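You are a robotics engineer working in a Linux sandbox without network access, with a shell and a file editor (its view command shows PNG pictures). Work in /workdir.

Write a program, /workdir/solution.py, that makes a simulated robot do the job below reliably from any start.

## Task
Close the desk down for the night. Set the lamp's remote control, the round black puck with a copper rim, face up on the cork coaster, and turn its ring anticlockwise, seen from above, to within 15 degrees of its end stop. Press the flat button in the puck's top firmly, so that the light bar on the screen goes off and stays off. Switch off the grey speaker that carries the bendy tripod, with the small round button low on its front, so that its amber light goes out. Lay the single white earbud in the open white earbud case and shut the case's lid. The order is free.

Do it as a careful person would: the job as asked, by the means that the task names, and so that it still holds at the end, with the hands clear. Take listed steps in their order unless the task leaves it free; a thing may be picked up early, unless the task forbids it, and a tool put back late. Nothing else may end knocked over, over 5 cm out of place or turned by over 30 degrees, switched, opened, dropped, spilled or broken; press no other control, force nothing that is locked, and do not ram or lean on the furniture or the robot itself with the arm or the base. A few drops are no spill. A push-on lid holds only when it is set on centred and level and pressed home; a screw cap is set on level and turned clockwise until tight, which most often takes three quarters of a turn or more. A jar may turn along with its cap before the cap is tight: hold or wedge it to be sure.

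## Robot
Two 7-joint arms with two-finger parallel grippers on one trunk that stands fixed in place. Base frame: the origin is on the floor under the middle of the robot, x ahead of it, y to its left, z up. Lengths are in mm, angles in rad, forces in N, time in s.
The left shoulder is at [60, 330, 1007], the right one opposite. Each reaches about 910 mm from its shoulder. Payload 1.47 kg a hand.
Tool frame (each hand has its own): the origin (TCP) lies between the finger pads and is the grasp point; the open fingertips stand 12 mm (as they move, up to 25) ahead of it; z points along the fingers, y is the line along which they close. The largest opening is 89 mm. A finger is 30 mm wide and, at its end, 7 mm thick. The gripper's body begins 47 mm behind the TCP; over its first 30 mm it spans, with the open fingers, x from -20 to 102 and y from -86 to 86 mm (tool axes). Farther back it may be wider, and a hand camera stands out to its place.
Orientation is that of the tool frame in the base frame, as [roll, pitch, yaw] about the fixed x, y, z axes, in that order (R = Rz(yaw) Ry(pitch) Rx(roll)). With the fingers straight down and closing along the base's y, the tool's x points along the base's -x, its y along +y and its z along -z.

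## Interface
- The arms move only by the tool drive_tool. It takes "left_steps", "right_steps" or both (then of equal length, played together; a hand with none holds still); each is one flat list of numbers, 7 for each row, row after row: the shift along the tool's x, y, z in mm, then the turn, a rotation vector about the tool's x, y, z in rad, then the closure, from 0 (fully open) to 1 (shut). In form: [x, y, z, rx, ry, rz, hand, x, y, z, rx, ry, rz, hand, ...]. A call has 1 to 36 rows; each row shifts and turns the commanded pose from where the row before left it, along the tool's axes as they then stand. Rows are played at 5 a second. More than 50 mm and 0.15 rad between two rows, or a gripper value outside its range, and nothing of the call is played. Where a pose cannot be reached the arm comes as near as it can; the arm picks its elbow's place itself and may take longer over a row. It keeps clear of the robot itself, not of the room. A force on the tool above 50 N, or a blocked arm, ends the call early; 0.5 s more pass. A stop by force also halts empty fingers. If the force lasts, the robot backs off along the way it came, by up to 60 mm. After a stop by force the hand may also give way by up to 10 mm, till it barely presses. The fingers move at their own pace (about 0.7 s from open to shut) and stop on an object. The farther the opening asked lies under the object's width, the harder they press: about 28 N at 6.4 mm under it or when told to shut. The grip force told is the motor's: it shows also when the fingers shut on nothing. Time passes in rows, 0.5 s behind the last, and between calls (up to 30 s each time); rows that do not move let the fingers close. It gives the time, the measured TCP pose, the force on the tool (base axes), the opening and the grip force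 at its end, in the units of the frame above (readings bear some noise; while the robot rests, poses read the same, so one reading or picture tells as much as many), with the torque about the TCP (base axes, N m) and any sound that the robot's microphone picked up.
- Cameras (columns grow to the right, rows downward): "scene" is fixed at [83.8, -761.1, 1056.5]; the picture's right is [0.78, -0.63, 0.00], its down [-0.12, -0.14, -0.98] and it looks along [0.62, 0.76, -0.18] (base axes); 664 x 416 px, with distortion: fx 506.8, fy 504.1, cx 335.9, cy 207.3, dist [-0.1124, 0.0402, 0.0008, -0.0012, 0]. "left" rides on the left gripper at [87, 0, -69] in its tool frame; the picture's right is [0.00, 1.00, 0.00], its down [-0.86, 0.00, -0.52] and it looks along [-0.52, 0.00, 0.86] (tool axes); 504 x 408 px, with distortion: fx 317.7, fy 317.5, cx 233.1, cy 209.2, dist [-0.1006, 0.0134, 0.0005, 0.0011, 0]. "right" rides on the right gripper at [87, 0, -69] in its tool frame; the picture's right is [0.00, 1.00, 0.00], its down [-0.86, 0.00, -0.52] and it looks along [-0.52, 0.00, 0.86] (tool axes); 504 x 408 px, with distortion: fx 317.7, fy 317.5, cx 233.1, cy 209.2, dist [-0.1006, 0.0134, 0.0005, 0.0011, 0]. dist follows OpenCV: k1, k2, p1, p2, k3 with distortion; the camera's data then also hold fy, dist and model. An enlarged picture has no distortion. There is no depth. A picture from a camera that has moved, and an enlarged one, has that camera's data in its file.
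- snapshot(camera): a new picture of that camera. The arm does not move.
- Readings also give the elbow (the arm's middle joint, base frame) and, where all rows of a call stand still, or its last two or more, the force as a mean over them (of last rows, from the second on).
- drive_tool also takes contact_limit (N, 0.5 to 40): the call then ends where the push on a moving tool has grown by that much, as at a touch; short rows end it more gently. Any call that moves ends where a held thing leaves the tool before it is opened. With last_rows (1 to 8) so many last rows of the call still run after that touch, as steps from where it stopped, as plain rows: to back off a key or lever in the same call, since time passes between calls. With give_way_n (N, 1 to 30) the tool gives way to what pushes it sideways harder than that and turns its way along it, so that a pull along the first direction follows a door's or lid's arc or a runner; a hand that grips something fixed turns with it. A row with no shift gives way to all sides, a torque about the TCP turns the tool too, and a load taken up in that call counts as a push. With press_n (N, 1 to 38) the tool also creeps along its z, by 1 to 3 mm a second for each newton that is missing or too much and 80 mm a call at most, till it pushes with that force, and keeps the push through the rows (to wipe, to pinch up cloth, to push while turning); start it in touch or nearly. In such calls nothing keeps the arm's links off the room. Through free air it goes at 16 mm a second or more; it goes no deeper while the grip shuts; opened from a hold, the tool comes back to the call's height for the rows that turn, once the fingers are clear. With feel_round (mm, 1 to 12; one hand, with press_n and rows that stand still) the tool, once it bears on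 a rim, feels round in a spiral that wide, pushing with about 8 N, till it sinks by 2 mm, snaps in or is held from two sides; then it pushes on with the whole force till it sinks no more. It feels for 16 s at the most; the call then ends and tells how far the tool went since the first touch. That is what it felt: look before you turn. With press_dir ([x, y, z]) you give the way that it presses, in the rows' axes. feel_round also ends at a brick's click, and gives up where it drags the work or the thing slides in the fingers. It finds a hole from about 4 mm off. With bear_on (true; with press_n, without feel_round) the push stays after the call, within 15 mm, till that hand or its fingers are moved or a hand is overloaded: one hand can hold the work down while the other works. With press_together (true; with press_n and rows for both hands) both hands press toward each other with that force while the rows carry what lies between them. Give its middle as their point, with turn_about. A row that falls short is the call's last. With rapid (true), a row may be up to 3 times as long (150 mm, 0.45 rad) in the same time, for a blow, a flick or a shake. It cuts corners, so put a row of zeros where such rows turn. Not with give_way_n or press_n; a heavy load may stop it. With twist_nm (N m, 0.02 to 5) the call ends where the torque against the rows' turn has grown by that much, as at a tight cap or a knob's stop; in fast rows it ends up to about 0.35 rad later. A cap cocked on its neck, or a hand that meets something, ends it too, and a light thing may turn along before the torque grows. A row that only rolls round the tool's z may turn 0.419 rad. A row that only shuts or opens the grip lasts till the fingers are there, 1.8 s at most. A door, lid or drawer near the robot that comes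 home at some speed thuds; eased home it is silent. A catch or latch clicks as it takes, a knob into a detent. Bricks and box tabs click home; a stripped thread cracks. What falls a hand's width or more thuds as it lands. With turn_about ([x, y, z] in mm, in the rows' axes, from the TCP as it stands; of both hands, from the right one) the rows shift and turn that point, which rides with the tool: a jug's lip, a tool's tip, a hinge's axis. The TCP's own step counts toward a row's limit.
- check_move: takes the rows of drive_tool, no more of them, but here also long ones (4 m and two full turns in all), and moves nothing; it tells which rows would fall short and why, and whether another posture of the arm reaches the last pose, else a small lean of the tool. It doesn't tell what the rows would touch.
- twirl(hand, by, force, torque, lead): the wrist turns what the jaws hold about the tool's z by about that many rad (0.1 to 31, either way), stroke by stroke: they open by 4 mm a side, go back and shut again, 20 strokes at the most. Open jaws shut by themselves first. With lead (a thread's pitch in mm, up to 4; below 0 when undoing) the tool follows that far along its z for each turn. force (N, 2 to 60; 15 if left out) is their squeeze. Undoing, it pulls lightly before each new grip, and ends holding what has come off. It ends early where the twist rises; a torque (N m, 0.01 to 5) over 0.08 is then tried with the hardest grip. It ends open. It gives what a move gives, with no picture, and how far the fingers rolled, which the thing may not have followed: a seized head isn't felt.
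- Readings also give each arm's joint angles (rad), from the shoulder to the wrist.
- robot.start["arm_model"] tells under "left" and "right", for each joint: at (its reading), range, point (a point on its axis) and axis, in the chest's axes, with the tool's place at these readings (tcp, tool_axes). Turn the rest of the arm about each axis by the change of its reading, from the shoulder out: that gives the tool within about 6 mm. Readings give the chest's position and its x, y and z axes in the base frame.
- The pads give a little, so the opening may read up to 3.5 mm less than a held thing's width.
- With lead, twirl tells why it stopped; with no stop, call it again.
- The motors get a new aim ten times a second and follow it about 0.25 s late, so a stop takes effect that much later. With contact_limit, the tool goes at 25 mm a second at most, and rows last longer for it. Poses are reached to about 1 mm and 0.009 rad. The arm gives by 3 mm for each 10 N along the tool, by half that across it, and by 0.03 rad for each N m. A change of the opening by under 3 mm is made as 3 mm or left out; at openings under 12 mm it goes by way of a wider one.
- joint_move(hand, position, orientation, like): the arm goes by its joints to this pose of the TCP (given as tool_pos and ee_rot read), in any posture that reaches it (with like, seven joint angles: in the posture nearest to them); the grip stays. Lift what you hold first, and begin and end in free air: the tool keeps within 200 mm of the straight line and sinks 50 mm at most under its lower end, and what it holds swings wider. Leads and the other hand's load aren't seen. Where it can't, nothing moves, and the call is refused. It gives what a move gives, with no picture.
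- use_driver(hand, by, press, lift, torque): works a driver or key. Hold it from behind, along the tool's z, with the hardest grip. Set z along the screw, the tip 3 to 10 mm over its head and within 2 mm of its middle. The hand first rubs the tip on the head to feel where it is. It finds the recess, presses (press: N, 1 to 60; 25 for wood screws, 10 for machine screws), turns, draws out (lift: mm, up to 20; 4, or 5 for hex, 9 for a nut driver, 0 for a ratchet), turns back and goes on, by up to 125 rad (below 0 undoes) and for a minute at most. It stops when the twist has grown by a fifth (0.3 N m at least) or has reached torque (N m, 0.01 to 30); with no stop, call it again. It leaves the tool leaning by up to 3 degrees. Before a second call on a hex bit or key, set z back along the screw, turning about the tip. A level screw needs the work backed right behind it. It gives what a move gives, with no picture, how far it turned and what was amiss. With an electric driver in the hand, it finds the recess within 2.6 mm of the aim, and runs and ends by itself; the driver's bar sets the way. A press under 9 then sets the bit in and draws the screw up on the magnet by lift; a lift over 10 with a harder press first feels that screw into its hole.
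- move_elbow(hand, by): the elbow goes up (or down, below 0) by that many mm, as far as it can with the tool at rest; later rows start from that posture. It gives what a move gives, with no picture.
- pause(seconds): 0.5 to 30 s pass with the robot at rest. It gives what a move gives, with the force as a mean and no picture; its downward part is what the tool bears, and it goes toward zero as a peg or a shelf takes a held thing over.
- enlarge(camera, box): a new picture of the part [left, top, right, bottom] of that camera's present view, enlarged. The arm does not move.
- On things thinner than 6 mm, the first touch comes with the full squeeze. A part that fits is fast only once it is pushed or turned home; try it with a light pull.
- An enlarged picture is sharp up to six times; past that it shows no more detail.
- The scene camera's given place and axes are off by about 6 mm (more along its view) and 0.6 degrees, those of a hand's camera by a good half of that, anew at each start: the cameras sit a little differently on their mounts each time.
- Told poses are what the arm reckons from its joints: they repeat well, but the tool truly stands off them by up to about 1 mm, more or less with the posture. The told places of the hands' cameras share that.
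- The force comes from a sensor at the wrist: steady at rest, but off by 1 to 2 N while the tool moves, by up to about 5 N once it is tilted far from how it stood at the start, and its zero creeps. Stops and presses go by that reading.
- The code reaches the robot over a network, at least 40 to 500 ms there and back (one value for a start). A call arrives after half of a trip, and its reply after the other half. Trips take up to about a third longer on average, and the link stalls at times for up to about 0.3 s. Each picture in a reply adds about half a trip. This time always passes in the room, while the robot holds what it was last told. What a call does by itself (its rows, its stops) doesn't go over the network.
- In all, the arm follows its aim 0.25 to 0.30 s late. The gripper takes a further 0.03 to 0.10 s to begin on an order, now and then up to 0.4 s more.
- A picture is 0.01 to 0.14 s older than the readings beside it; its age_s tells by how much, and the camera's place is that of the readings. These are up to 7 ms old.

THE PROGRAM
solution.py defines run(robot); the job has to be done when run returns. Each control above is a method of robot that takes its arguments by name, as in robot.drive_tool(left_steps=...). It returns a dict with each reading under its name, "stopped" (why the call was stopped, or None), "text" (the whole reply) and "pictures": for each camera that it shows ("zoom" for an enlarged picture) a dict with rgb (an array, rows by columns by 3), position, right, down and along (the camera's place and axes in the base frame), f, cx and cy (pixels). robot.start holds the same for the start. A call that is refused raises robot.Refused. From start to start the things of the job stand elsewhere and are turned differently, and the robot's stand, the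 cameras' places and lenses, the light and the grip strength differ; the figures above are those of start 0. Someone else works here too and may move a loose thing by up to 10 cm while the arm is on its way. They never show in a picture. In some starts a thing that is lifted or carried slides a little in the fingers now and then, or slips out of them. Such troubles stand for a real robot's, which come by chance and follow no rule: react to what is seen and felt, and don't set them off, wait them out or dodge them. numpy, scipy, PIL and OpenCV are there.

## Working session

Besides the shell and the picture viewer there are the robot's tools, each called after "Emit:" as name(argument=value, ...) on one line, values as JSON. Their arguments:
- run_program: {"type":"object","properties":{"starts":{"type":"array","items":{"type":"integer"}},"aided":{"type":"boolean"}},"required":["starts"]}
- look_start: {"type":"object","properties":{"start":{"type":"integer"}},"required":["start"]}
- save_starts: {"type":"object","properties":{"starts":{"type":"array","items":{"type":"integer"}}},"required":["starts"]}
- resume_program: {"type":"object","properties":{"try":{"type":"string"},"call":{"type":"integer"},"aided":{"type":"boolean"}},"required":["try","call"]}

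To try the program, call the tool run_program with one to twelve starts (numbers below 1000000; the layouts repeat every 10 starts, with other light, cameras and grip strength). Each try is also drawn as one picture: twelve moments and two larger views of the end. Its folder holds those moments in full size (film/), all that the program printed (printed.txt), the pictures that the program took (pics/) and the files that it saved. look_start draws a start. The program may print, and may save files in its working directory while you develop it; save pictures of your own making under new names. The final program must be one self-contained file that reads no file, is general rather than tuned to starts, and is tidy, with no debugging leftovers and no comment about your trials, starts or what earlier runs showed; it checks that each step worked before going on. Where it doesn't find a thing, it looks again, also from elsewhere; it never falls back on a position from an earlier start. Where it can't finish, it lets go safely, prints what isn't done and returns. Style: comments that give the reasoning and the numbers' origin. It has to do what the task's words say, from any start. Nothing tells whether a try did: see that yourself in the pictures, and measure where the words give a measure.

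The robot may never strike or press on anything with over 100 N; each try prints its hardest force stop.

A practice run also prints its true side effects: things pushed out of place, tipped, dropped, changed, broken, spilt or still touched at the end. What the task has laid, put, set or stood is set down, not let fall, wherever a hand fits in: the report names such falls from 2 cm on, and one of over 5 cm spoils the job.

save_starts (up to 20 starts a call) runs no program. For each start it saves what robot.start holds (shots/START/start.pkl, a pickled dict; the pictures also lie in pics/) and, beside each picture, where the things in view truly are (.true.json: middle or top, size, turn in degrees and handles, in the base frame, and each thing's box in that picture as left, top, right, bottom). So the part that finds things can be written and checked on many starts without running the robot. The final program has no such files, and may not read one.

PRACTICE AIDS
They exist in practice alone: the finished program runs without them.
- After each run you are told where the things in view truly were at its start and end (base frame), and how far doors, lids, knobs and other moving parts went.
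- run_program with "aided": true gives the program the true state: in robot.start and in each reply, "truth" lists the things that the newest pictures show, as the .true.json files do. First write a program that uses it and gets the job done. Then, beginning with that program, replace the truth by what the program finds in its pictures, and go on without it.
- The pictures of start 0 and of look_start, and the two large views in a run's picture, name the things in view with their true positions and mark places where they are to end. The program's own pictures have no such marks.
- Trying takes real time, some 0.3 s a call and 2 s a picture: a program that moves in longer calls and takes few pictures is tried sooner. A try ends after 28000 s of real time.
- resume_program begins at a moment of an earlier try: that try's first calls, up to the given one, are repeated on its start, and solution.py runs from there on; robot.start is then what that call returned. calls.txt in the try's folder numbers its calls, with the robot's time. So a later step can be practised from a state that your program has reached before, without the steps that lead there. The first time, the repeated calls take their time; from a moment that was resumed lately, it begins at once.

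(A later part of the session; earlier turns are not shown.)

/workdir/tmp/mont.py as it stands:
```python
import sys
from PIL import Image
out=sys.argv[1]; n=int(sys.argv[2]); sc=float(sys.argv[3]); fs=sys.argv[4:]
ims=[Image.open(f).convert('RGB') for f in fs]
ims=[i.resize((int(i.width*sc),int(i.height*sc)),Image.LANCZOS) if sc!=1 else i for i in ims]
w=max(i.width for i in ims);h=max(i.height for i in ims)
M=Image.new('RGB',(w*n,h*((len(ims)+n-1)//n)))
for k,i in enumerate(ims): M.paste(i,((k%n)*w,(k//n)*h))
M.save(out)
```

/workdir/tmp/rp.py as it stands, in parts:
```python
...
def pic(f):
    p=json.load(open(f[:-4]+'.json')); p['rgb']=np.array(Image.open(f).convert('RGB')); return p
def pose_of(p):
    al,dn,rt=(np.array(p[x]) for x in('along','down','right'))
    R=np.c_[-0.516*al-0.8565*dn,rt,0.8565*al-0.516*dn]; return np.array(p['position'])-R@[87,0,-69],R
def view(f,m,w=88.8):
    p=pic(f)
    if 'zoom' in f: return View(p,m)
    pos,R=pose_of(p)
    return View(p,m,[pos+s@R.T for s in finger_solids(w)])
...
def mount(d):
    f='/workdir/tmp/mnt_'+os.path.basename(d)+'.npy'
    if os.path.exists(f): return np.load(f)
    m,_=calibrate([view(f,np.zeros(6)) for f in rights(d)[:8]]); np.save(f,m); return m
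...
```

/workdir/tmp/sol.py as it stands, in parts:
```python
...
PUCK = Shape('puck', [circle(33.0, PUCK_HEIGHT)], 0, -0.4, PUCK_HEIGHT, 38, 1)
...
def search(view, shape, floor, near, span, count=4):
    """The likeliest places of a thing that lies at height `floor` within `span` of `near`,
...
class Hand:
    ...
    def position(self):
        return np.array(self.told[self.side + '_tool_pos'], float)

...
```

```bash
cd /workdir && P=runs/025_start866/pics; python3 tmp/mont.py tmp/m.png 4 0.72 $P/102_right.png $P/106_right.png $P/110_right.png $P/121_right.png $P/123_right.png $P/126_right.png $P/131_right.png $P/145_right.png; cd tmp; cat > t29.py <<'EOF'
from rp import *
sol.debug=lambda *a:None
d='../runs/025_start866'; m=mount(d)
for n in (102,106,110,121,123,126,131,145,147):
    f=f'{d}/pics/{n}_right.png'; v=view(f,m); pos,R=pose_of(pic(f))
    r=search(v,PUCK,763.,np.array([655,-110,763.]),200)
    print(n,pos.round(0),[(x.position.round(1).tolist(),round(x.score,2)) for x in r[:1]])
EOF
python3 t29.py
```

```text
102 [ 603. -187.  893.] [([643.1, -187.3, 763.0], np.float64(0.94))]
106 [631. -30. 893.] [([643.2, -187.1, 763.0], np.float64(0.93))]
110 [ 642. -187.  853.] [([643.6, -187.7, 763.0], np.float64(0.9))]
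121 [ 613. -139.  894.] [([645.4, -181.0, 763.0], np.float64(0.94))]
123 [ 605. -181.  894.] [([645.8, -181.2, 763.0], np.float64(0.95))]
126 [631. -30. 894.] [([646.2, -180.6, 763.0], np.float64(0.93))]
131 [ 645. -181.  853.] [([646.1, -181.1, 763.0], np.float64(0.88))]
145 [631. -31. 893.] [([671.6, -31.2, 763.0], np.float64(0.93))]
147 [632. -31. 894.] [([671.4, -31.0, 763.0], np.float64(0.93))]
```

View /workdir/tmp/m.png

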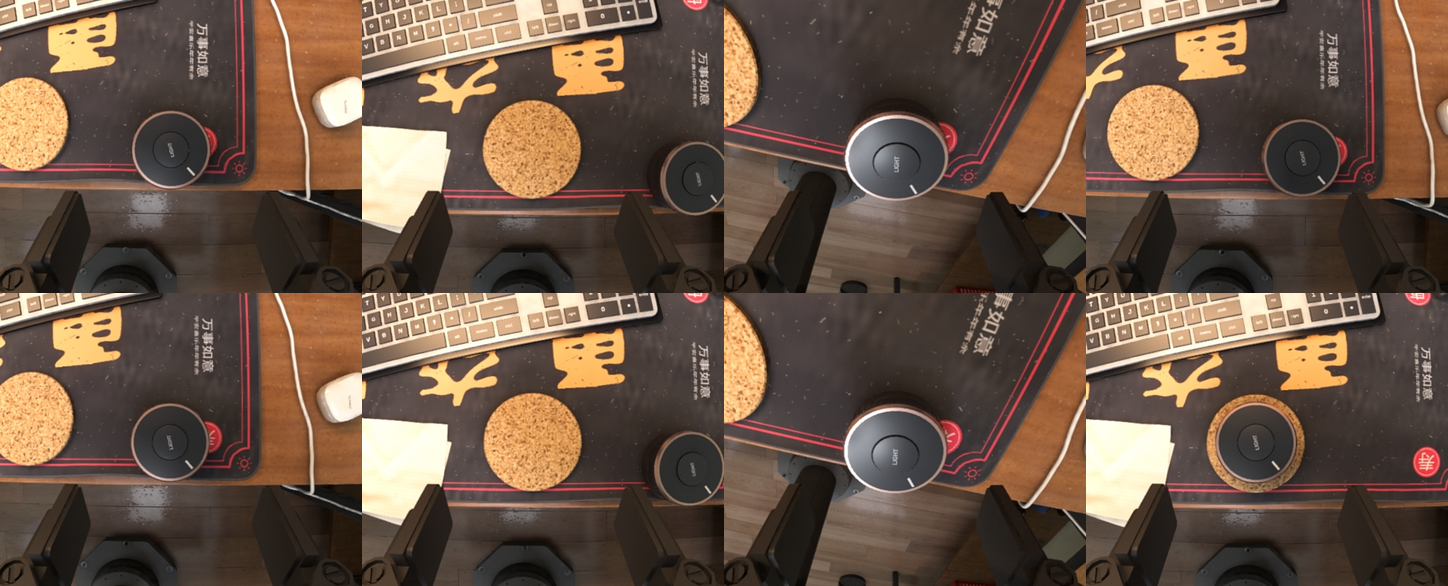

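```bash
cd /workdir && cat > solution.py <<'EOF'
def run(robot):
    print(robot.start['text'][:1500])
    print({k: robot.start.get(k) for k in ('stopped', 'heard', 'right_width', 'right_grasp_force', 'right_tool_pos')})
EOF
```

```text
(no output)
```

Emit:
resume_program(try="025_start866", call=95)

```text
start 866: the program ran to its end; ended at 135 s after 0 calls; force stops 0; side effects: none; picture: runs/026_start866/film.png
truly, at the start (base frame, mm): lamp controller middle [643.0, -187.0, 771.0], turned 13.0 degrees; coaster middle [670.0, -30.0, 766.0], turned -90.0 degrees; brightness ring middle [643.0, -187.0, 787.0], turned to 150.0 degrees (shut 0.0, open 180.0); lamp button middle [643.0, -187.0, 794.0], slid to -0.0 (shut 0.0, open 2.0); bench speaker power button middle [871.0, -418.0, 920.0], slid to -0.0 (shut 0.0, open 2.0); earbud middle [726.0, -228.0, 768.0], turned 162.0 degrees; earbud case middle [694.0, -369.0, 767.0], turned 114.0 degrees; earbud case lid middle [664.0, -383.0, 795.0], turned to 100.0 degrees (shut 0.0, open 105.0); charging cable middle [650.0, -442.0, 713.0]
truly, at the end (base frame, mm): lamp controller middle [645.0, -181.0, 771.0], turned 11.0 degrees; coaster middle [670.0, -30.0, 766.0], turned -90.0 degrees; brightness ring middle [645.0, -181.0, 787.0], turned to 150.5 degrees (shut 0.0, open 180.0); lamp button middle [645.0, -181.0, 794.0], slid to -0.0 (shut 0.0, open 2.0); earbud middle [697.0, -368.0, 769.0], turned 115.0 degrees; earbud case middle [695.0, -369.0, 767.0], turned 115.0 degrees; earbud case lid middle [695.0, -369.0, 780.0], turned to -0.0 degrees (shut 0.0, open 105.0); keypad zero key middle [807.0, -102.0, 774.0], slid to -0.0 (shut 0.0, open 1.0); keypad stop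 key middle [813.0, -130.0, 774.0], slid to -0.0 (shut 0.0, open 1.0); right key middle [801.0, -70.0, 774.0], slid to -0.0 (shut 0.0, open 1.0); down key middle [797.0, -52.0, 774.0], slid to -0.0 (shut 0.0, open 1.0); keypad enter key middle [826.0, -146.0, 774.0], slid to -0.0 (shut 0.0, open 1.0); left key middle [793.0, -33.0, 774.0], slid to -0.0 (shut 0.0, open 1.0); keypad two key middle [829.0, -107.0, 775.0], slid to -0.0 (shut 0.0, open 1.0); keypad one key middle [825.0, -89.0, 775.0], slid to -0.0 (shut 0.0, open 1.0); keypad three key middle [832.0, -126.0, 775.0], slid to -0.0 (shut 0.0, open 1.0)
truly, parts that move: brightness ring turns from 0 (shut) to 180 (open) degrees: 150 at the start, 150 to 150.5 on the way, 150.5 at the end; lamp button slides from 0 (shut) to 2 (open) mm: -0 at the start, -0 to -0 on the way, -0 at the end; bench speaker power button slides from 0 (shut) to 2 (open) mm: -0 at the start, -0 to 1.4 on the way, -0 at the end; earbud case lid turns from 0 (shut) to 105 (open) degrees: 100 at the start, 0 to 100.1 on the way, -0 at the end; ctrl key slides from 0 (shut) to 1 (open) mm: -0 at the start, -0 to -0 on the way, -0 at the end; fn key slides from 0 (shut) to 1 (open) mm: -0 at the start, -0 to -0 on the way, -0 at the end; shift key slides from 0 (shut) to 1 (open) mm: -0 at the start, -0 to -0 on the way, -0 at the end; alt key slides from 0 (shut) to 1 (open) mm: -0 at the start, -0 to -0 on the way, -0 at the end
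t: 134.5
left_tool_pos: [520.3, 330.8, 960.3]
left_ee_rot: [1.656, 0.0, 1.569]
left_contact_force: [0.0, -0.5, -0.1]
left_wrist_torque: [0.02, -0.03, 0.07]
left_width: 0.0
left_grasp_force: 20.2
left_joint angles: [1.848, -1.653, -1.672, 2.841, -0.033, -1.552, -0.051]
left_elbow: [190.1, 595.8, 978.2]
right_tool_pos: [652.4, -139.1, 824.6]
right_ee_rot: [-3.138, 0.004, 0.238]
right_contact_force: [-0.2, -0.3, -0.1]
right_wrist_torque: [0.04, -0.02, 0.0]
right_width: 0.0
right_grasp_force: 22.3
right_joint angles: [0.291, 0.667, 0.026, 1.517, -0.016, 0.962, 0.082]
right_elbow: [273.1, -265.0, 1205.2]
right joints allow a turn about the tool's z of: [3.316, -3.491]
chest position: [-0.1, 0.0, 1007.2]
chest axes: [[1.0, 0.0, 0.0], [0.0, 1.0, 0.0], [0.0, 0.0, 1.0]]
stopped in row 6 (right hand): the held thing left the tool; the commanded pose is now the measured one
{'stopped': 'stopped in row 6 (right hand): the held thing left the tool; the commanded pose is now the measured one', 'heard': None, 'right_width': 0.0, 'right_grasp_force': 22.3, 'right_tool_pos': [652.4, -139.1, 824.6]}
```

Emit:
resume_program(try="025_start866", call=94)

```text
start 866: the program ran to its end; ended at 133 s after 0 calls; force stops 0; side effects: lamp dial ring is still touched; picture: runs/027_start866/film.png
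truly, at the start (base frame, mm): lamp controller middle [643.0, -187.0, 771.0], turned 13.0 degrees; coaster middle [670.0, -30.0, 766.0], turned -90.0 degrees; brightness ring middle [643.0, -187.0, 787.0], turned to 150.0 degrees (shut 0.0, open 180.0); lamp button middle [643.0, -187.0, 794.0], slid to -0.0 (shut 0.0, open 2.0); bench speaker power button middle [871.0, -418.0, 920.0], slid to -0.0 (shut 0.0, open 2.0); earbud middle [726.0, -228.0, 768.0], turned 162.0 degrees; earbud case middle [694.0, -369.0, 767.0], turned 114.0 degrees; earbud case lid middle [664.0, -383.0, 795.0], turned to 100.0 degrees (shut 0.0, open 105.0); charging cable middle [650.0, -442.0, 713.0]
truly, at the end (base frame, mm): lamp controller middle [643.0, -188.0, 771.0], turned 13.0 degrees; coaster middle [670.0, -30.0, 766.0], turned -90.0 degrees; brightness ring middle [643.0, -188.0, 787.0], turned to 150.4 degrees (shut 0.0, open 180.0); lamp button middle [643.0, -188.0, 794.0], slid to -0.0 (shut 0.0, open 2.0); earbud middle [697.0, -368.0, 769.0], turned 115.0 degrees; earbud case middle [695.0, -369.0, 767.0], turned 115.0 degrees; earbud case lid middle [695.0, -369.0, 780.0], turned to -0.0 degrees (shut 0.0, open 105.0); keypad stop key middle [813.0, -130.0, 774.0], slid to -0.0 (shut 0.0, open 1.0); keypad zero key middle [807.0, -102.0, 774.0], slid to -0.0 (shut 0.0, open 1.0); keypad enter key middle [826.0, -146.0, 774.0], slid to -0.0 (shut 0.0, open 1.0); right key middle [801.0, -70.0, 774.0], slid to -0.0 (shut 0.0, open 1.0); keypad three key middle [832.0, -126.0, 775.0], slid to -0.0 (shut 0.0, open 1.0); keypad two key middle [829.0, -107.0, 775.0], slid to -0.0 (shut 0.0, open 1.0); down key middle [797.0, -52.0, 774.0], slid to -0.0 (shut 0.0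, open 1.0); keypad one key middle [825.0, -89.0, 775.0], slid to -0.0 (shut 0.0, open 1.0); left key middle [793.0, -33.0, 774.0], slid to -0.0 (shut 0.0, open 1.0)
truly, parts that move: brightness ring turns from 0 (shut) to 180 (open) degrees: 150 at the start, 150 to 150.4 on the way, 150.4 at the end; lamp button slides from 0 (shut) to 2 (open) mm: -0 at the start, -0 to -0 on the way, -0 at the end; bench speaker power button slides from 0 (shut) to 2 (open) mm: -0 at the start, -0 to 1.4 on the way, -0 at the end; earbud case lid turns from 0 (shut) to 105 (open) degrees: 100 at the start, 0 to 100.1 on the way, -0 at the end; ctrl key slides from 0 (shut) to 1 (open) mm: -0 at the start, -0 to -0 on the way, -0 at the end; fn key slides from 0 (shut) to 1 (open) mm: -0 at the start, -0 to -0 on the way, -0 at the end; shift key slides from 0 (shut) to 1 (open) mm: -0 at the start, -0 to -0 on the way, -0 at the end; alt key slides from 0 (shut) to 1 (open) mm: -0 at the start, -0 to -0 on the way, -0 at the end
t: 132.7
left_tool_pos: [520.3, 330.6, 960.4]
left_ee_rot: [1.656, 0.0, 1.569]
left_contact_force: [-0.2, -0.4, -0.1]
left_mean force: [-0.07, -0.66, -0.03]
left_wrist_torque: [0.02, -0.04, 0.05]
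left_width: 0.0
left_grasp_force: 20.5
left_joint angles: [1.85, -1.653, -1.672, 2.841, -0.033, -1.552, -0.051]
left_elbow: [190.0, 595.9, 978.0]
right_tool_pos: [642.8, -189.3, 799.1]
right_ee_rot: [-3.14, 0.0, 0.245]
right_contact_force: [-0.5, 0.7, -0.2]
right_mean force: [-0.36, 0.55, 0.03]
right_wrist_torque: [0.05, -0.03, 0.01]
right_width: 72.6
right_grasp_force: 27.3
right_joint angles: [0.225, 0.628, 0.014, 1.66, -0.009, 0.852, -0.003]
right_elbow: [269.0, -281.2, 1213.1]
right joints allow a turn about the tool's z of: [3.491, -3.491]
chest position: [-0.1, 0.0, 1007.2]
chest axes: [[1.0, 0.0, 0.0], [0.0, 1.0, 0.0], [0.0, 0.0, 1.0]]
{'stopped': None, 'heard': None, 'right_width': 72.6, 'right_grasp_force': 27.3, 'right_tool_pos': [642.8, -189.3, 799.1]}
```

```bash
cd /workdir && cp tmp/final_v4.py solution.py && cmp solution.py runs/025_start866/solution.py && echo restored
```

```text
restored
```

Emit:
run_program(starts=[730,5821,40962,713,250004,1995,38126,907,464748,8129])

```text
start 730: the program ran to its end; ended at 199 s after 152 calls; force stops 0; side effects: none; picture: runs/028_start730/film.png
truly, at the start (base frame, mm): lamp controller middle [560.0, -120.0, 771.0], turned -90.0 degrees; coaster middle [570.0, 20.0, 766.0], turned -90.0 degrees; brightness ring middle [560.0, -120.0, 787.0], turned to 150.0 degrees (shut 0.0, open 180.0); lamp button middle [560.0, -120.0, 794.0], slid to -0.0 (shut 0.0, open 2.0); bench speaker power button middle [771.0, -368.0, 920.0], slid to -0.0 (shut 0.0, open 2.0); earbud middle [533.0, -199.0, 768.0], turned 68.0 degrees; earbud case middle [628.0, -354.0, 767.0], turned 173.0 degrees; earbud case lid middle [624.0, -387.0, 795.0], turned to 100.0 degrees (shut 0.0, open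 105.0); side tripod leg end middle [811.0, -441.0, 1155.0], turned to -0.0 degrees (shut 0.0, open 60.0); side tripod leg middle [838.0, -397.0, 1198.0], turned to 0.0 degrees (shut 0.0, open 60.0); charging cable middle [550.0, -393.0, 713.0]
truly, at the end (base frame, mm): lamp controller middle [571.0, 22.0, 777.0], turned -86.0 degrees; coaster middle [570.0, 20.0, 766.0], turned -90.0 degrees; brightness ring middle [571.0, 22.0, 793.0], turned to 0.0 degrees (shut 0.0, open 180.0); lamp button middle [571.0, 22.0, 800.0], slid to -0.0 (shut 0.0, open 2.0); bench speaker power button middle [770.0, -367.0, 920.0], slid to -0.0 (shut 0.0, open 2.0); earbud case middle [628.0, -355.0, 767.0], turned 173.0 degrees; earbud case lid middle [628.0, -355.0, 780.0], turned to -0.0 degrees (shut 0.0, open 105.0); ctrl key middle [641.0, 283.0, 774.0], slid to -0.0 (shut 0.0, open 1.0); fn key middle [646.0, 258.0, 774.0], slid to -0.0 (shut 0.0, open 1.0); shift key middle [662.0, 280.0, 775.0], slid to -0.0 (shut 0.0, open 1.0); paper towel middle [540.0, 177.0, 768.0], its own corners [[470.0, 132.0, 760.0], [490.0, 118.0, 784.0], [588.0, 108.0, 768.0], [569.0, 105.0, 763.0]], 53% lying open; alt key middle [650.0, 235.0, 774.0], slid to -0.0 (shut 0.0, open 1.0); caps key middle [681.0, 288.0, 776.0], slid to -0.0 (shut 0.0, open 1.0); z key middle [668.0, 250.0, 775.0], slid to -0.0 (shut 0.0, open 1.0); a key middle [686.0, 263.0, 776.0], slid to -0.0 (shut 0.0, open 1.0); x key middle [671.0, 232.0, 775.0], slid to -0.0 (shut 0.0, open 1.0)
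truly, parts that move: brightness ring turns from 0 (shut) to 180 (open) degrees: 150 at the start, -0 to 150 on the way, 0 at the end; lamp button slides from 0 (shut) to 2 (open) mm: -0 at the start, -0 to 2 on the way, -0 at the end; bench speaker power button slides from 0 (shut) to 2 (open) mm: -0 at the start, -0 to 1.3 on the way, -0 at the end; earbud case lid turns from 0 (shut) to 105 (open) degrees: 100 at the start, -0 to 100.1 on the way, -0 at the end; side tripod leg end turns from 0 (shut) to 60 (open) degrees: -0 at the start, -0 to -0 on the way, -0 at the end; side tripod leg turns from 0 (shut) to 60 (open) degrees: 0 at the start, 0 to 0 on the way, 0 at the end; ctrl key slides from 0 (shut) to 1 (open) mm: -0 at the start, -0 to -0 on the way, -0 at the end; fn key slides from 0 (shut) to 1 (open) mm: -0 at the start, -0 to -0 on the way, -0 at the end
The desk is closed down.

start 5821: the program ran to its end; ended at 212 s after 157 calls; force stops 0; side effects: none; picture: runs/028_start5821/film.png
truly, at the start (base frame, mm): lamp controller middle [647.0, -81.0, 771.0], turned 1.0 degrees; coaster middle [670.0, 20.0, 766.0], turned -90.0 degrees; brightness ring middle [647.0, -81.0, 787.0], turned to 150.0 degrees (shut 0.0, open 180.0); lamp button middle [647.0, -81.0, 794.0], slid to -0.0 (shut 0.0, open 2.0); bench speaker power button middle [871.0, -368.0, 920.0], slid to -0.0 (shut 0.0, open 2.0); earbud middle [646.0, -176.0, 768.0], turned -89.0 degrees; earbud case middle [690.0, -373.0, 767.0], turned -131.0 degrees; earbud case lid middle [715.0, -394.0, 795.0], turned to 100.0 degrees (shut 0.0, open 105.0)
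truly, at the end (base frame, mm): lamp controller middle [673.0, 21.0, 777.0], turned 7.0 degrees; coaster middle [671.0, 20.0, 766.0], turned -90.0 degrees; brightness ring middle [673.0, 21.0, 793.0], turned to 0.0 degrees (shut 0.0, open 180.0); lamp button middle [673.0, 21.0, 800.0], slid to -0.0 (shut 0.0, open 2.0); bench speaker power button middle [870.0, -367.0, 920.0], slid to -0.0 (shut 0.0, open 2.0); earbud case middle [694.0, -377.0, 767.0], turned -129.0 degrees; earbud case lid middle [694.0, -377.0, 780.0], turned to -0.0 degrees (shut 0.0, open 105.0); paper towel middle [640.0, 177.0, 768.0], its own corners [[570.0, 132.0, 760.0], [590.0, 118.0, 784.0], [688.0, 108.0, 768.0], [669.0, 105.0, 763.0]], 53% lying open; ctrl key middle [741.0, 283.0, 774.0], slid to -0.0 (shut 0.0, open 1.0); fn key middle [746.0, 258.0, 774.0], slid to -0.0 (shut 0.0, open 1.0); shift key middle [762.0, 280.0, 775.0], slid to -0.0 (shut 0.0, open 1.0); alt key middle [750.0, 235.0, 774.0], slid to -0.0 (shut 0.0, open 1.0); floss pick middle [689.0, 510.0, 764.0], turned 146.0 degrees; z key middle [768.0, 250.0, 775.0], slid to -0.0 (shut 0.0, open 1.0); caps key middle [781.0, 288.0, 776.0], slid to -0.0 (shut 0.0, open 1.0); x key middle [771.0, 232.0, 775.0], slid to -0.0 (shut 0.0, open 1.0)
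truly, parts that move: brightness ring turns from 0 (shut) to 180 (open) degrees: 150 at the start, -0 to 151.6 on the way, 0 at the end; lamp button slides from 0 (shut) to 2 (open) mm: -0 at the start, -0 to 2 on the way, -0 at the end; bench speaker power button slides from 0 (shut) to 2 (open) mm: -0 at the start, -0 to 1.7 on the way, -0 at the end; earbud case lid turns from 0 (shut) to 105 (open) degrees: 100 at the start, -0 to 100.1 on the way, -0 at the end; ctrl key slides from 0 (shut) to 1 (open) mm: -0 at the start, -0 to -0 on the way, -0 at the end; fn key slides from 0 (shut) to 1 (open) mm: -0 at the start, -0 to -0 on the way, -0 at the end; shift key slides from 0 (shut) to 1 (open) mm: -0 at the start, -0 to -0 on the way, -0 at the end; alt key slides from 0 (shut) to 1 (open) mm: -0 at the start, -0 to -0 on the way, -0 at the end
The desk is closed down.

start 40962: the program ran to its end; ended at 302 s after 170 calls; force stops 0; side effects: none; picture: runs/028_start40962/film.png
truly, at the start (base frame, mm): lamp controller middle [661.0, -82.0, 771.0], turned -180.0 degrees; coaster middle [670.0, 20.0, 766.0], turned -90.0 degrees; brightness ring middle [661.0, -82.0, 787.0], turned to 150.0 degrees (shut 0.0, open 180.0); lamp button middle [661.0, -82.0, 794.0], slid to -0.0 (shut 0.0, open 2.0); bench speaker power button middle [871.0, -368.0, 920.0], slid to -0.0 (shut 0.0, open 2.0); earbud middle [637.0, -194.0, 768.0], turned -6.0 degrees; earbud case middle [712.0, -351.0, 767.0], turned 152.0 degrees; earbud case lid middle [697.0, -380.0, 795.0], turned to 100.0 degrees (shut 0.0, open 105.0); paper towel middle [640.0, 177.0, 768.0], its own corners [[570.0, 132.0, 760.0], [590.0, 118.0, 784.0], [688.0,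 108.0, 768.0], [669.0, 105.0, 763.0]], 53% lying open; charging cable middle [650.0, -393.0, 713.0]; menu key middle [783.0, 72.0, 774.0], slid to -0.0 (shut 0.0, open 1.0); second alt key middle [778.0, 97.0, 774.0], slid to -0.0 (shut 0.0, open 1.0); second ctrl key middle [788.0, 44.0, 774.0], slid to -0.0 (shut 0.0, open 1.0); left key middle [793.0, 17.0, 774.0], slid to -0.0 (shut 0.0, open 1.0)
truly, at the end (base frame, mm): lamp controller middle [673.0, 20.0, 777.0], turned -175.0 degrees; coaster middle [670.0, 19.0, 766.0], turned -89.0 degrees; brightness ring middle [673.0, 20.0, 793.0], turned to 0.0 degrees (shut 0.0, open 180.0); lamp button middle [673.0, 20.0, 800.0], slid to -0.0 (shut 0.0, open 2.0); bench speaker power button middle [870.0, -367.0, 920.0], slid to -0.0 (shut 0.0, open 2.0); earbud case middle [713.0, -352.0, 767.0], turned 153.0 degrees; earbud case lid middle [713.0, -352.0, 780.0], turned to -0.0 degrees (shut 0.0, open 105.0); paper towel middle [640.0, 177.0, 768.0], its own corners [[570.0, 132.0, 760.0], [590.0, 118.0, 784.0], [688.0, 108.0, 768.0], [669.0, 105.0, 763.0]], 53% lying open; ctrl key middle [741.0, 283.0, 774.0], slid to -0.0 (shut 0.0, open 1.0); fn key middle [746.0, 258.0, 774.0], slid to -0.0 (shut 0.0, open 1.0); shift key middle [762.0, 280.0, 775.0], slid to -0.0 (shut 0.0, open 1.0); alt key middle [750.0, 235.0, 774.0], slid to -0.0 (shut 0.0, open 1.0); floss pick middle [689.0, 510.0, 764.0], turned 146.0 degrees; z key middle [768.0, 250.0, 775.0], slid to -0.0 (shut 0.0, open 1.0); caps key middle [781.0, 288.0, 776.0], slid to -0.0 (shut 0.0, open 1.0); x key middle [771.0, 232.0, 775.0], slid to -0.0 (shut 0.0, open 1.0)
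truly, parts that move: brightness ring turns from 0 (shut) to 180 (open) degrees: 150 at the start, -0 to 150.1 on the way, 0 at the end; lamp button slides from 0 (shut) to 2 (open) mm: -0 at the start, -0 to 1.9 on the way, -0 at the end; bench speaker power button slides from 0 (shut) to 2 (open) mm: -0 at the start, -0 to 1.3 on the way, -0 at the end; earbud case lid turns from 0 (shut) to 105 (open) degrees: 100 at the start, -0 to 100.1 on the way, -0 at the end; menu key slides from 0 (shut) to 1 (open) mm: -0 at the start, -0 to -0 on the way, -0 at the end; second alt key slides from 0 (shut) to 1 (open) mm: -0 at the start, -0 to -0 on the way, -0 at the end; second ctrl key slides from 0 (shut) to 1 (open) mm: -0 at the start, -0 to -0 on the way, -0 at the end; left key slides from 0 (shut) to 1 (open) mm: -0 at the start, -0 to -0 on the way, -0 at the end
The desk is closed down.

start 713: the program ran to its end; ended at 270 s after 154 calls; force stops 0; side effects: none; picture: runs/028_start713/film.png
truly, at the start (base frame, mm): lamp controller middle [597.0, -123.0, 771.0], turned 167.0 degrees; coaster middle [620.0, 20.0, 766.0], turned -90.0 degrees; brightness ring middle [597.0, -123.0, 787.0], turned to 150.0 degrees (shut 0.0, open 180.0); lamp button middle [597.0, -123.0, 794.0], slid to -0.0 (shut 0.0, open 2.0); bench speaker power button middle [821.0, -368.0, 920.0], slid to -0.0 (shut 0.0, open 2.0); earbud middle [658.0, -205.0, 768.0], turned 112.0 degrees; earbud case middle [569.0, -330.0, 767.0], turned 99.0 degrees; earbud case lid middle [537.0, -335.0, 795.0], turned to 100.0 degrees (shut 0.0, open 105.0); paper towel middle [590.0, 177.0, 768.0], its own corners [[520.0, 132.0, 760.0], [540.0, 118.0, 784.0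], [638.0, 108.0, 768.0], [619.0, 105.0, 763.0]], 53% lying open; second ctrl key middle [738.0, 44.0, 774.0], slid to -0.0 (shut 0.0, open 1.0); menu key middle [733.0, 72.0, 774.0], slid to -0.0 (shut 0.0, open 1.0); left key middle [743.0, 17.0, 774.0], slid to -0.0 (shut 0.0, open 1.0); down key middle [747.0, -2.0, 774.0], slid to -0.0 (shut 0.0, open 1.0); second alt key middle [728.0, 97.0, 774.0], slid to -0.0 (shut 0.0, open 1.0); right key middle [751.0, -20.0, 774.0], slid to -0.0 (shut 0.0, open 1.0); charging cable middle [600.0, -393.0, 713.0]
truly, at the end (base frame, mm): lamp controller middle [621.0, 22.0, 777.0], turned 170.0 degrees; coaster middle [620.0, 20.0, 766.0], turned -90.0 degrees; brightness ring middle [621.0, 22.0, 793.0], turned to 0.0 degrees (shut 0.0, open 180.0); lamp button middle [621.0, 22.0, 800.0], slid to -0.0 (shut 0.0, open 2.0); bench speaker power button middle [820.0, -367.0, 920.0], slid to -0.0 (shut 0.0, open 2.0); earbud case middle [569.0, -329.0, 767.0], turned 99.0 degrees; earbud case lid middle [569.0, -329.0, 780.0], turned to -0.0 degrees (shut 0.0, open 105.0); paper towel middle [590.0, 177.0, 768.0], its own corners [[520.0, 132.0, 760.0], [540.0, 118.0, 784.0], [638.0, 108.0, 768.0], [619.0, 105.0, 763.0]], 53% lying open; ctrl key middle [691.0, 283.0, 774.0], slid to -0.0 (shut 0.0, open 1.0); fn key middle [696.0, 258.0, 774.0], slid to -0.0 (shut 0.0, open 1.0); shift key middle [712.0, 280.0, 775.0], slid to -0.0 (shut 0.0, open 1.0); alt key middle [700.0, 235.0, 774.0], slid to -0.0 (shut 0.0, open 1.0); z key middle [718.0, 250.0, 775.0], slid to -0.0 (shut 0.0, open 1.0); caps key middle [731.0, 288.0, 776.0], slid to -0.0 (shut 0.0, open 1.0); floss pick middle [639.0, 510.0, 764.0], turned 146.0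 degrees; x key middle [721.0, 232.0, 775.0], slid to -0.0 (shut 0.0, open 1.0)
truly, parts that move: brightness ring turns from 0 (shut) to 180 (open) degrees: 150 at the start, -0 to 150 on the way, 0 at the end; lamp button slides from 0 (shut) to 2 (open) mm: -0 at the start, -0 to 2 on the way, -0 at the end; bench speaker power button slides from 0 (shut) to 2 (open) mm: -0 at the start, -0 to 0.9 on the way, -0 at the end; earbud case lid turns from 0 (shut) to 105 (open) degrees: 100 at the start, -0 to 100.1 on the way, -0 at the end; second ctrl key slides from 0 (shut) to 1 (open) mm: -0 at the start, -0 to -0 on the way, -0 at the end; menu key slides from 0 (shut) to 1 (open) mm: -0 at the start, -0 to -0 on the way, -0 at the end; left key slides from 0 (shut) to 1 (open) mm: -0 at the start, -0 to -0 on the way, -0 at the end; down key slides from 0 (shut) to 1 (open) mm: -0 at the start, -0 to -0 on the way, -0 at the end
The desk is closed down.

start 250004: the program ran to its end; ended at 226 s after 151 calls; force stops 0; side effects: none; picture: runs/028_start250004/film.png
truly, at the start (base frame, mm): lamp controller middle [637.0, -160.0, 771.0], turned 93.0 degrees; coaster middle [670.0, -30.0, 766.0], turned -90.0 degrees; brightness ring middle [637.0, -160.0, 787.0], turned to 150.0 degrees (shut 0.0, open 180.0); lamp button middle [637.0, -160.0, 794.0], slid to -0.0 (shut 0.0, open 2.0); bench speaker power button middle [871.0, -418.0, 920.0], slid to -0.0 (shut 0.0, open 2.0); earbud middle [732.0, -262.0, 768.0], turned 61.0 degrees; earbud case middle [696.0, -407.0, 767.0], turned -113.0 degrees; earbud case lid middle [726.0, -420.0, 795.0], turned to 100.0 degrees (shut 0.0, open 105.0)
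truly, at the end (base frame, mm): lamp controller middle [671.0, -29.0, 777.0], turned 97.0 degrees; coaster middle [671.0, -30.0, 766.0], turned -90.0 degrees; brightness ring middle [671.0, -29.0, 793.0], turned to 0.0 degrees (shut 0.0, open 180.0); lamp button middle [671.0, -29.0, 800.0], slid to -0.0 (shut 0.0, open 2.0); bench speaker power button middle [870.0, -417.0, 920.0], slid to -0.0 (shut 0.0, open 2.0); earbud case middle [696.0, -407.0, 767.0], turned -113.0 degrees; earbud case lid middle [696.0, -407.0, 780.0], turned to -0.0 degrees (shut 0.0, open 105.0); floss pick middle [689.0, 460.0, 764.0], turned 146.0 degrees; paper towel middle [640.0, 127.0, 768.0], its own corners [[570.0, 82.0, 760.0], [590.0, 68.0, 784.0], [688.0, 58.0, 768.0], [669.0, 55.0, 763.0]], 53% lying open; ctrl key middle [741.0, 233.0, 774.0], slid to -0.0 (shut 0.0, open 1.0); fn key middle [746.0, 208.0, 774.0], slid to -0.0 (shut 0.0, open 1.0); shift key middle [762.0, 230.0, 775.0], slid to -0.0 (shut 0.0, open 1.0); alt key middle [750.0, 185.0, 774.0], slid to -0.0 (shut 0.0, open 1.0); caps key middle [781.0, 238.0, 776.0], slid to -0.0 (shut 0.0, open 1.0); cable cover middle [798.0, 393.0, 778.0], turned -95.0 degrees; z key middle [768.0, 200.0, 775.0], slid to -0.0 (shut 0.0, open 1.0)
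truly, parts that move: brightness ring turns from 0 (shut) to 180 (open) degrees: 150 at the start, -0 to 150.4 on the way, 0 at the end; lamp button slides from 0 (shut) to 2 (open) mm: -0 at the start, -0 to 2 on the way, -0 at the end; bench speaker power button slides from 0 (shut) to 2 (open) mm: -0 at the start, -0 to 1.3 on the way, -0 at the end; earbud case lid turns from 0 (shut) to 105 (open) degrees: 100 at the start, -0 to 100.1 on the way, -0 at the end; ctrl key slides from 0 (shut) to 1 (open) mm: -0 at the start, -0 to -0 on the way, -0 at the end; fn key slides from 0 (shut) to 1 (open) mm: -0 at the start, -0 to -0 on the way, -0 at the end; shift key slides from 0 (shut) to 1 (open) mm: -0 at the start, -0 to -0 on the way, -0 at the end; alt key slides from 0 (shut) to 1 (open) mm: -0 at the start, -0 to -0 on the way, -0 at the end
The desk is closed down.

start 1995: the program ran to its end; ended at 210 s after 152 calls; force stops 0; side effects: none; picture: runs/028_start1995/film.png
truly, at the start (base frame, mm): lamp controller middle [599.0, -112.0, 771.0], turned 148.0 degrees; coaster middle [620.0, 20.0, 766.0], turned -90.0 degrees; brightness ring middle [599.0, -112.0, 787.0], turned to 150.0 degrees (shut 0.0, open 180.0); lamp button middle [599.0, -112.0, 794.0], slid to -0.0 (shut 0.0, open 2.0); bench speaker power button middle [821.0, -368.0, 920.0], slid to -0.0 (shut 0.0, open 2.0); earbud middle [601.0, -208.0, 768.0], turned 176.0 degrees; earbud case middle [576.0, -337.0, 767.0], turned -101.0 degrees; earbud case lid middle [608.0, -343.0, 795.0], turned to 100.0 degrees (shut 0.0, open 105.0)
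truly, at the end (base frame, mm): lamp controller middle [622.0, 23.0, 777.0], turned 152.0 degrees; coaster middle [621.0, 21.0, 766.0], turned -89.0 degrees; brightness ring middle [622.0, 23.0, 793.0], turned to 0.0 degrees (shut 0.0, open 180.0); lamp button middle [622.0, 23.0, 800.0], slid to -0.0 (shut 0.0, open 2.0); bench speaker power button middle [820.0, -367.0, 919.0], slid to -0.0 (shut 0.0, open 2.0); earbud case middle [576.0, -337.0, 767.0], turned -101.0 degrees; earbud case lid middle [576.0, -337.0, 780.0], turned to -0.0 degrees (shut 0.0, open 105.0); paper towel middle [590.0, 177.0, 768.0], its own corners [[520.0, 132.0, 760.0], [540.0, 118.0, 784.0], [638.0, 108.0, 768.0], [619.0, 105.0, 763.0]], 53% lying open; ctrl key middle [691.0, 283.0, 774.0], slid to -0.0 (shut 0.0, open 1.0); fn key middle [696.0, 258.0, 774.0], slid to -0.0 (shut 0.0, open 1.0); shift key middle [712.0, 280.0, 775.0], slid to -0.0 (shut 0.0, open 1.0); alt key middle [700.0, 235.0, 774.0], slid to -0.0 (shut 0.0, open 1.0); z key middle [718.0, 250.0, 775.0], slid to -0.0 (shut 0.0, open 1.0); caps key middle [731.0, 288.0, 776.0], slid to -0.0 (shut 0.0, open 1.0); x key middle [721.0, 232.0, 775.0], slid to -0.0 (shut 0.0, open 1.0); a key middle [736.0, 263.0, 776.0], slid to -0.0 (shut 0.0, open 1.0)
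truly, parts that move: brightness ring turns from 0 (shut) to 180 (open) degrees: 150 at the start, -0 to 150 on the way, 0 at the end; lamp button slides from 0 (shut) to 2 (open) mm: -0 at the start, -0 to 2 on the way, -0 at the end; bench speaker power button slides from 0 (shut) to 2 (open) mm: -0 at the start, -0 to 1.6 on the way, -0 at the end; earbud case lid turns from 0 (shut) to 105 (open) degrees: 100 at the start, -0 to 100.1 on the way, -0 at the end; alt key slides from 0 (shut) to 1 (open) mm: -0 at the start, -0 to -0 on the way, -0 at the end; x key slides from 0 (shut) to 1 (open) mm: -0 at the start, -0 to -0 on the way, -0 at the end; c key slides from 0 (shut) to 1 (open) mm: -0 at the start, -0 to -0 on the way, -0 at the end; d key slides from 0 (shut) to 1 (open) mm: -0 at the start, -0 to -0 on the way, -0 at the end
The desk is closed down.

start 38126: the program ran to its end; ended at 209 s after 152 calls; force stops 0; side effects: none; picture: runs/028_start38126/film.png
truly, at the start (base frame, mm): lamp controller middle [643.0, -187.0, 771.0], turned 13.0 degrees; coaster middle [670.0, -30.0, 766.0], turned -90.0 degrees; brightness ring middle [643.0, -187.0, 787.0], turned to 150.0 degrees (shut 0.0, open 180.0); lamp button middle [643.0, -187.0, 794.0], slid to -0.0 (shut 0.0, open 2.0); bench speaker power button middle [871.0, -418.0, 920.0], slid to -0.0 (shut 0.0, open 2.0); earbud middle [726.0, -228.0, 768.0], turned 162.0 degrees; earbud case middle [694.0, -369.0, 767.0], turned 114.0 degrees; earbud case lid middle [664.0, -383.0, 795.0], turned to 100.0 degrees (shut 0.0, open 105.0)
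truly, at the end (base frame, mm): lamp controller middle [672.0, -29.0, 777.0], turned 16.0 degrees; coaster middle [671.0, -30.0, 766.0], turned -89.0 degrees; brightness ring middle [672.0, -29.0, 793.0], turned to 0.0 degrees (shut 0.0, open 180.0); lamp button middle [672.0, -29.0, 800.0], slid to -0.0 (shut 0.0, open 2.0); bench speaker power button middle [870.0, -417.0, 920.0], slid to -0.0 (shut 0.0, open 2.0); earbud case middle [694.0, -369.0, 767.0], turned 115.0 degrees; earbud case lid middle [694.0, -369.0, 780.0], turned to -0.0 degrees (shut 0.0, open 105.0); floss pick middle [689.0, 460.0, 764.0], turned 146.0 degrees; paper towel middle [640.0, 127.0, 768.0], its own corners [[570.0, 82.0, 760.0], [590.0, 68.0, 784.0], [688.0, 58.0, 768.0], [669.0, 55.0, 763.0]], 53% lying open; ctrl key middle [741.0, 233.0, 774.0], slid to -0.0 (shut 0.0, open 1.0); floss pick middle [706.0, 492.0, 764.0], turned 148.0 degrees; fn key middle [746.0, 208.0, 774.0], slid to -0.0 (shut 0.0, open 1.0); shift key middle [762.0, 230.0, 775.0], slid to -0.0 (shut 0.0, open 1.0); alt key middle [750.0, 185.0, 774.0], slid to -0.0 (shut 0.0, open 1.0); caps key middle [781.0, 238.0, 776.0], slid to -0.0 (shut 0.0, open 1.0); cable cover middle [798.0, 393.0, 778.0], turned -95.0 degrees
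truly, parts that move: brightness ring turns from 0 (shut) to 180 (open) degrees: 150 at the start, -0 to 150 on the way, 0 at the end; lamp button slides from 0 (shut) to 2 (open) mm: -0 at the start, -0 to 2 on the way, -0 at the end; bench speaker power button slides from 0 (shut) to 2 (open) mm: -0 at the start, -0 to 1.3 on the way, -0 at the end; earbud case lid turns from 0 (shut) to 105 (open) degrees: 100 at the start, -0 to 100.1 on the way, -0 at the end; ctrl key slides from 0 (shut) to 1 (open) mm: -0 at the start, -0 to -0 on the way, -0 at the end; fn key slides from 0 (shut) to 1 (open) mm: -0 at the start, -0 to -0 on the way, -0 at the end; shift key slides from 0 (shut) to 1 (open) mm: -0 at the start, -0 to -0 on the way, -0 at the end; alt key slides from 0 (shut) to 1 (open) mm: -0 at the start, -0 to -0 on the way, -0 at the end
The desk is closed down.

start 907: the program ran to its end; ended at 206 s after 153 calls; force stops 0; side effects: none; picture: runs/028_start907/film.png
truly, at the start (base frame, mm): lamp controller middle [560.0, -120.0, 771.0], turned -90.0 degrees; coaster middle [570.0, 20.0, 766.0], turned -90.0 degrees; brightness ring middle [560.0, -120.0, 787.0], turned to 150.0 degrees (shut 0.0, open 180.0); lamp button middle [560.0, -120.0, 794.0], slid to -0.0 (shut 0.0, open 2.0); bench speaker power button middle [770.0, -368.0, 920.0], slid to -0.0 (shut 0.0, open 2.0); earbud middle [530.0, -199.0, 768.0], turned -37.0 degrees; earbud case middle [535.0, -265.0, 770.0], turned -50.0 degrees; earbud case lid middle [560.0, -243.0, 795.0], turned to 93.1 degrees (shut 0.0, open 105.0); paper towel middle [540.0, 177.0, 768.0], its own corners [[470.0, 132.0, 760.0], [490.0, 118.0, 784.0], [588.0, 108.0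, 768.0], [569.0, 105.0, 763.0]], 53% lying open
truly, at the end (base frame, mm): lamp controller middle [572.0, 23.0, 777.0], turned -85.0 degrees; coaster middle [571.0, 20.0, 766.0], turned -89.0 degrees; brightness ring middle [572.0, 23.0, 793.0], turned to 0.0 degrees (shut 0.0, open 180.0); lamp button middle [572.0, 23.0, 800.0], slid to -0.0 (shut 0.0, open 2.0); bench speaker power button middle [770.0, -367.0, 919.0], slid to -0.0 (shut 0.0, open 2.0); earbud case middle [534.0, -265.0, 769.0], turned -51.0 degrees; earbud case lid middle [535.0, -264.0, 783.0], turned to -0.0 degrees (shut 0.0, open 105.0); ctrl key middle [641.0, 283.0, 774.0], slid to -0.0 (shut 0.0, open 1.0); fn key middle [646.0, 258.0, 774.0], slid to -0.0 (shut 0.0, open 1.0); shift key middle [662.0, 280.0, 775.0], slid to -0.0 (shut 0.0, open 1.0); paper towel middle [540.0, 177.0, 768.0], its own corners [[470.0, 132.0, 760.0], [490.0, 118.0, 784.0], [588.0, 108.0, 768.0], [569.0, 105.0, 763.0]], 53% lying open; alt key middle [650.0, 235.0, 774.0], slid to -0.0 (shut 0.0, open 1.0); caps key middle [681.0, 288.0, 776.0], slid to -0.0 (shut 0.0, open 1.0); z key middle [668.0, 250.0, 775.0], slid to -0.0 (shut 0.0, open 1.0); a key middle [686.0, 263.0, 776.0], slid to -0.0 (shut 0.0, open 1.0); x key middle [671.0, 232.0, 775.0], slid to -0.0 (shut 0.0, open 1.0)
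truly, parts that move: brightness ring turns from 0 (shut) to 180 (open) degrees: 150 at the start, -0 to 150 on the way, 0 at the end; lamp button slides from 0 (shut) to 2 (open) mm: -0 at the start, -0 to 2 on the way, -0 at the end; bench speaker power button slides from 0 (shut) to 2 (open) mm: -0 at the start, -0 to 0.9 on the way, -0 at the end; earbud case lid turns from 0 (shut) to 105 (open) degrees: 93.1 at the start, 0 to 93.2 on the way, -0 at the end; ctrl key slides from 0 (shut) to 1 (open) mm: -0 at the start, -0 to -0 on the way, -0 at the end; fn key slides from 0 (shut) to 1 (open) mm: -0 at the start, -0 to -0 on the way, -0 at the end; shift key slides from 0 (shut) to 1 (open) mm: -0 at the start, -0 to -0 on the way, -0 at the end; alt key slides from 0 (shut) to 1 (open) mm: -0 at the start, -0 to -0 on the way, -0 at the end
The desk is closed down.

start 464748: the program ran to its end; ended at 201 s after 152 calls; force stops 0; side effects: none; picture: runs/028_start464748/film.png
truly, at the start (base frame, mm): lamp controller middle [540.0, -170.0, 771.0], turned 3.0 degrees; coaster middle [547.0, -14.0, 766.0], turned 90.0 degrees; brightness ring middle [540.0, -170.0, 787.0], turned to 150.0 degrees (shut 0.0, open 180.0); lamp button middle [540.0, -170.0, 794.0], slid to -0.0 (shut 0.0, open 2.0); bench speaker power button middle [771.0, -368.0, 920.0], slid to -0.0 (shut 0.0, open 2.0); earbud middle [644.0, -177.0, 768.0], turned -88.0 degrees; earbud case middle [593.0, -304.0, 767.0], turned -147.0 degrees; earbud case lid middle [611.0, -331.0, 795.0], turned to 100.1 degrees (shut 0.0, open 105.0); charging cable middle [550.0, -392.0, 713.0]; side tripod leg middle [838.0, -397.0, 1198.0], turned to 0.0 degrees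 (shut 0.0, open 60.0)
truly, at the end (base frame, mm): lamp controller middle [549.0, -12.0, 777.0], turned 7.0 degrees; coaster middle [548.0, -13.0, 766.0], turned 90.0 degrees; brightness ring middle [549.0, -12.0, 793.0], turned to 0.0 degrees (shut 0.0, open 180.0); lamp button middle [549.0, -12.0, 800.0], slid to -0.0 (shut 0.0, open 2.0); bench speaker power button middle [770.0, -367.0, 920.0], slid to -0.0 (shut 0.0, open 2.0); earbud case middle [594.0, -304.0, 767.0], turned -146.0 degrees; earbud case lid middle [594.0, -304.0, 780.0], turned to -0.0 degrees (shut 0.0, open 105.0); ctrl key middle [641.0, 283.0, 774.0], slid to -0.0 (shut 0.0, open 1.0); fn key middle [646.0, 258.0, 774.0], slid to -0.0 (shut 0.0, open 1.0); shift key middle [662.0, 280.0, 775.0], slid to -0.0 (shut 0.0, open 1.0); paper towel middle [540.0, 177.0, 768.0], its own corners [[470.0, 132.0, 760.0], [490.0, 118.0, 784.0], [588.0, 108.0, 768.0], [569.0, 105.0, 763.0]], 53% lying open; alt key middle [650.0, 235.0, 774.0], slid to -0.0 (shut 0.0, open 1.0); caps key middle [681.0, 288.0, 776.0], slid to -0.0 (shut 0.0, open 1.0); z key middle [668.0, 250.0, 775.0], slid to -0.0 (shut 0.0, open 1.0); a key middle [686.0, 263.0, 776.0], slid to -0.0 (shut 0.0, open 1.0); x key middle [671.0, 232.0, 775.0], slid to -0.0 (shut 0.0, open 1.0)
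truly, parts that move: brightness ring turns from 0 (shut) to 180 (open) degrees: 150 at the start, -0 to 150.1 on the way, 0 at the end; lamp button slides from 0 (shut) to 2 (open) mm: -0 at the start, -0 to 2 on the way, -0 at the end; bench speaker power button slides from 0 (shut) to 2 (open) mm: -0 at the start, -0 to 2 on the way, -0 at the end; earbud case lid turns from 0 (shut) to 105 (open) degrees: 100.1 at the start, -0 to 100.1 on the way, -0 at the end; side tripod leg turns from 0 (shut) to 60 (open) degrees: 0 at the start, 0 to 0 on the way, 0 at the end; ctrl key slides from 0 (shut) to 1 (open) mm: -0 at the start, -0 to -0 on the way, -0 at the end; fn key slides from 0 (shut) to 1 (open) mm: -0 at the start, -0 to -0 on the way, -0 at the end; shift key slides from 0 (shut) to 1 (open) mm: -0 at the start, -0 to -0 on the way, -0 at the end
The desk is closed down.

start 8129: the program ran to its end; ended at 243 s after 154 calls; force stops 0; side effects: none; picture: runs/028_start8129/film.png
truly, at the start (base frame, mm): lamp controller middle [549.0, -165.0, 771.0], turned 26.0 degrees; coaster middle [570.0, 20.0, 766.0], turned -90.0 degrees; brightness ring middle [549.0, -165.0, 787.0], turned to 150.0 degrees (shut 0.0, open 180.0); lamp button middle [549.0, -165.0, 794.0], slid to -0.0 (shut 0.0, open 2.0); bench speaker power button middle [770.0, -368.0, 920.0], slid to -0.0 (shut 0.0, open 2.0); earbud middle [535.0, -57.0, 768.0], turned -116.0 degrees; earbud case middle [601.0, -301.0, 767.0], turned -166.0 degrees; earbud case lid middle [609.0, -333.0, 795.0], turned to 100.0 degrees (shut 0.0, open 105.0)
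truly, at the end (base frame, mm): lamp controller middle [574.0, 22.0, 777.0], turned 31.0 degrees; coaster middle [571.0, 21.0, 766.0], turned -89.0 degrees; brightness ring middle [574.0, 22.0, 793.0], turned to 0.0 degrees (shut 0.0, open 180.0); lamp button middle [574.0, 22.0, 800.0], slid to -0.0 (shut 0.0, open 2.0); bench speaker power button middle [770.0, -367.0, 919.0], slid to -0.0 (shut 0.0, open 2.0); earbud case middle [601.0, -301.0, 767.0], turned -166.0 degrees; earbud case lid middle [601.0, -301.0, 780.0], turned to -0.0 degrees (shut 0.0, open 105.0); ctrl key middle [641.0, 283.0, 774.0], slid to -0.0 (shut 0.0, open 1.0); fn key middle [646.0, 258.0, 774.0], slid to -0.0 (shut 0.0, open 1.0); shift key middle [662.0, 280.0, 775.0], slid to -0.0 (shut 0.0, open 1.0); paper towel middle [540.0, 177.0, 768.0], its own corners [[470.0, 132.0, 760.0], [490.0, 118.0, 784.0], [588.0, 108.0, 768.0], [569.0, 105.0, 763.0]], 53% lying open; alt key middle [650.0, 235.0, 774.0], slid to -0.0 (shut 0.0, open 1.0); caps key middle [681.0, 288.0, 776.0], slid to -0.0 (shut 0.0, open 1.0); z key middle [668.0, 250.0, 775.0], slid to -0.0 (shut 0.0, open 1.0); a key middle [686.0, 263.0, 776.0], slid to -0.0 (shut 0.0, open 1.0); x key middle [671.0, 232.0, 775.0], slid to -0.0 (shut 0.0, open 1.0)
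truly, parts that move: brightness ring turns from 0 (shut) to 180 (open) degrees: 150 at the start, -0 to 150 on the way, 0 at the end; lamp button slides from 0 (shut) to 2 (open) mm: -0 at the start, -0 to 2 on the way, -0 at the end; bench speaker power button slides from 0 (shut) to 2 (open) mm: -0 at the start, -0 to 1.5 on the way, -0 at the end; earbud case lid turns from 0 (shut) to 105 (open) degrees: 100 at the start, -0 to 100.1 on the way, -0 at the end; ctrl key slides from 0 (shut) to 1 (open) mm: -0 at the start, -0 to -0 on the way, -0 at the end; fn key slides from 0 (shut) to 1 (open) mm: -0 at the start, -0 to -0 on the way, -0 at the end; shift key slides from 0 (shut) to 1 (open) mm: -0 at the start, -0 to -0 on the way, -0 at the end; alt key slides from 0 (shut) to 1 (open) mm: -0 at the start, -0 to -0 on the way, -0 at the end
The desk is closed down.
```

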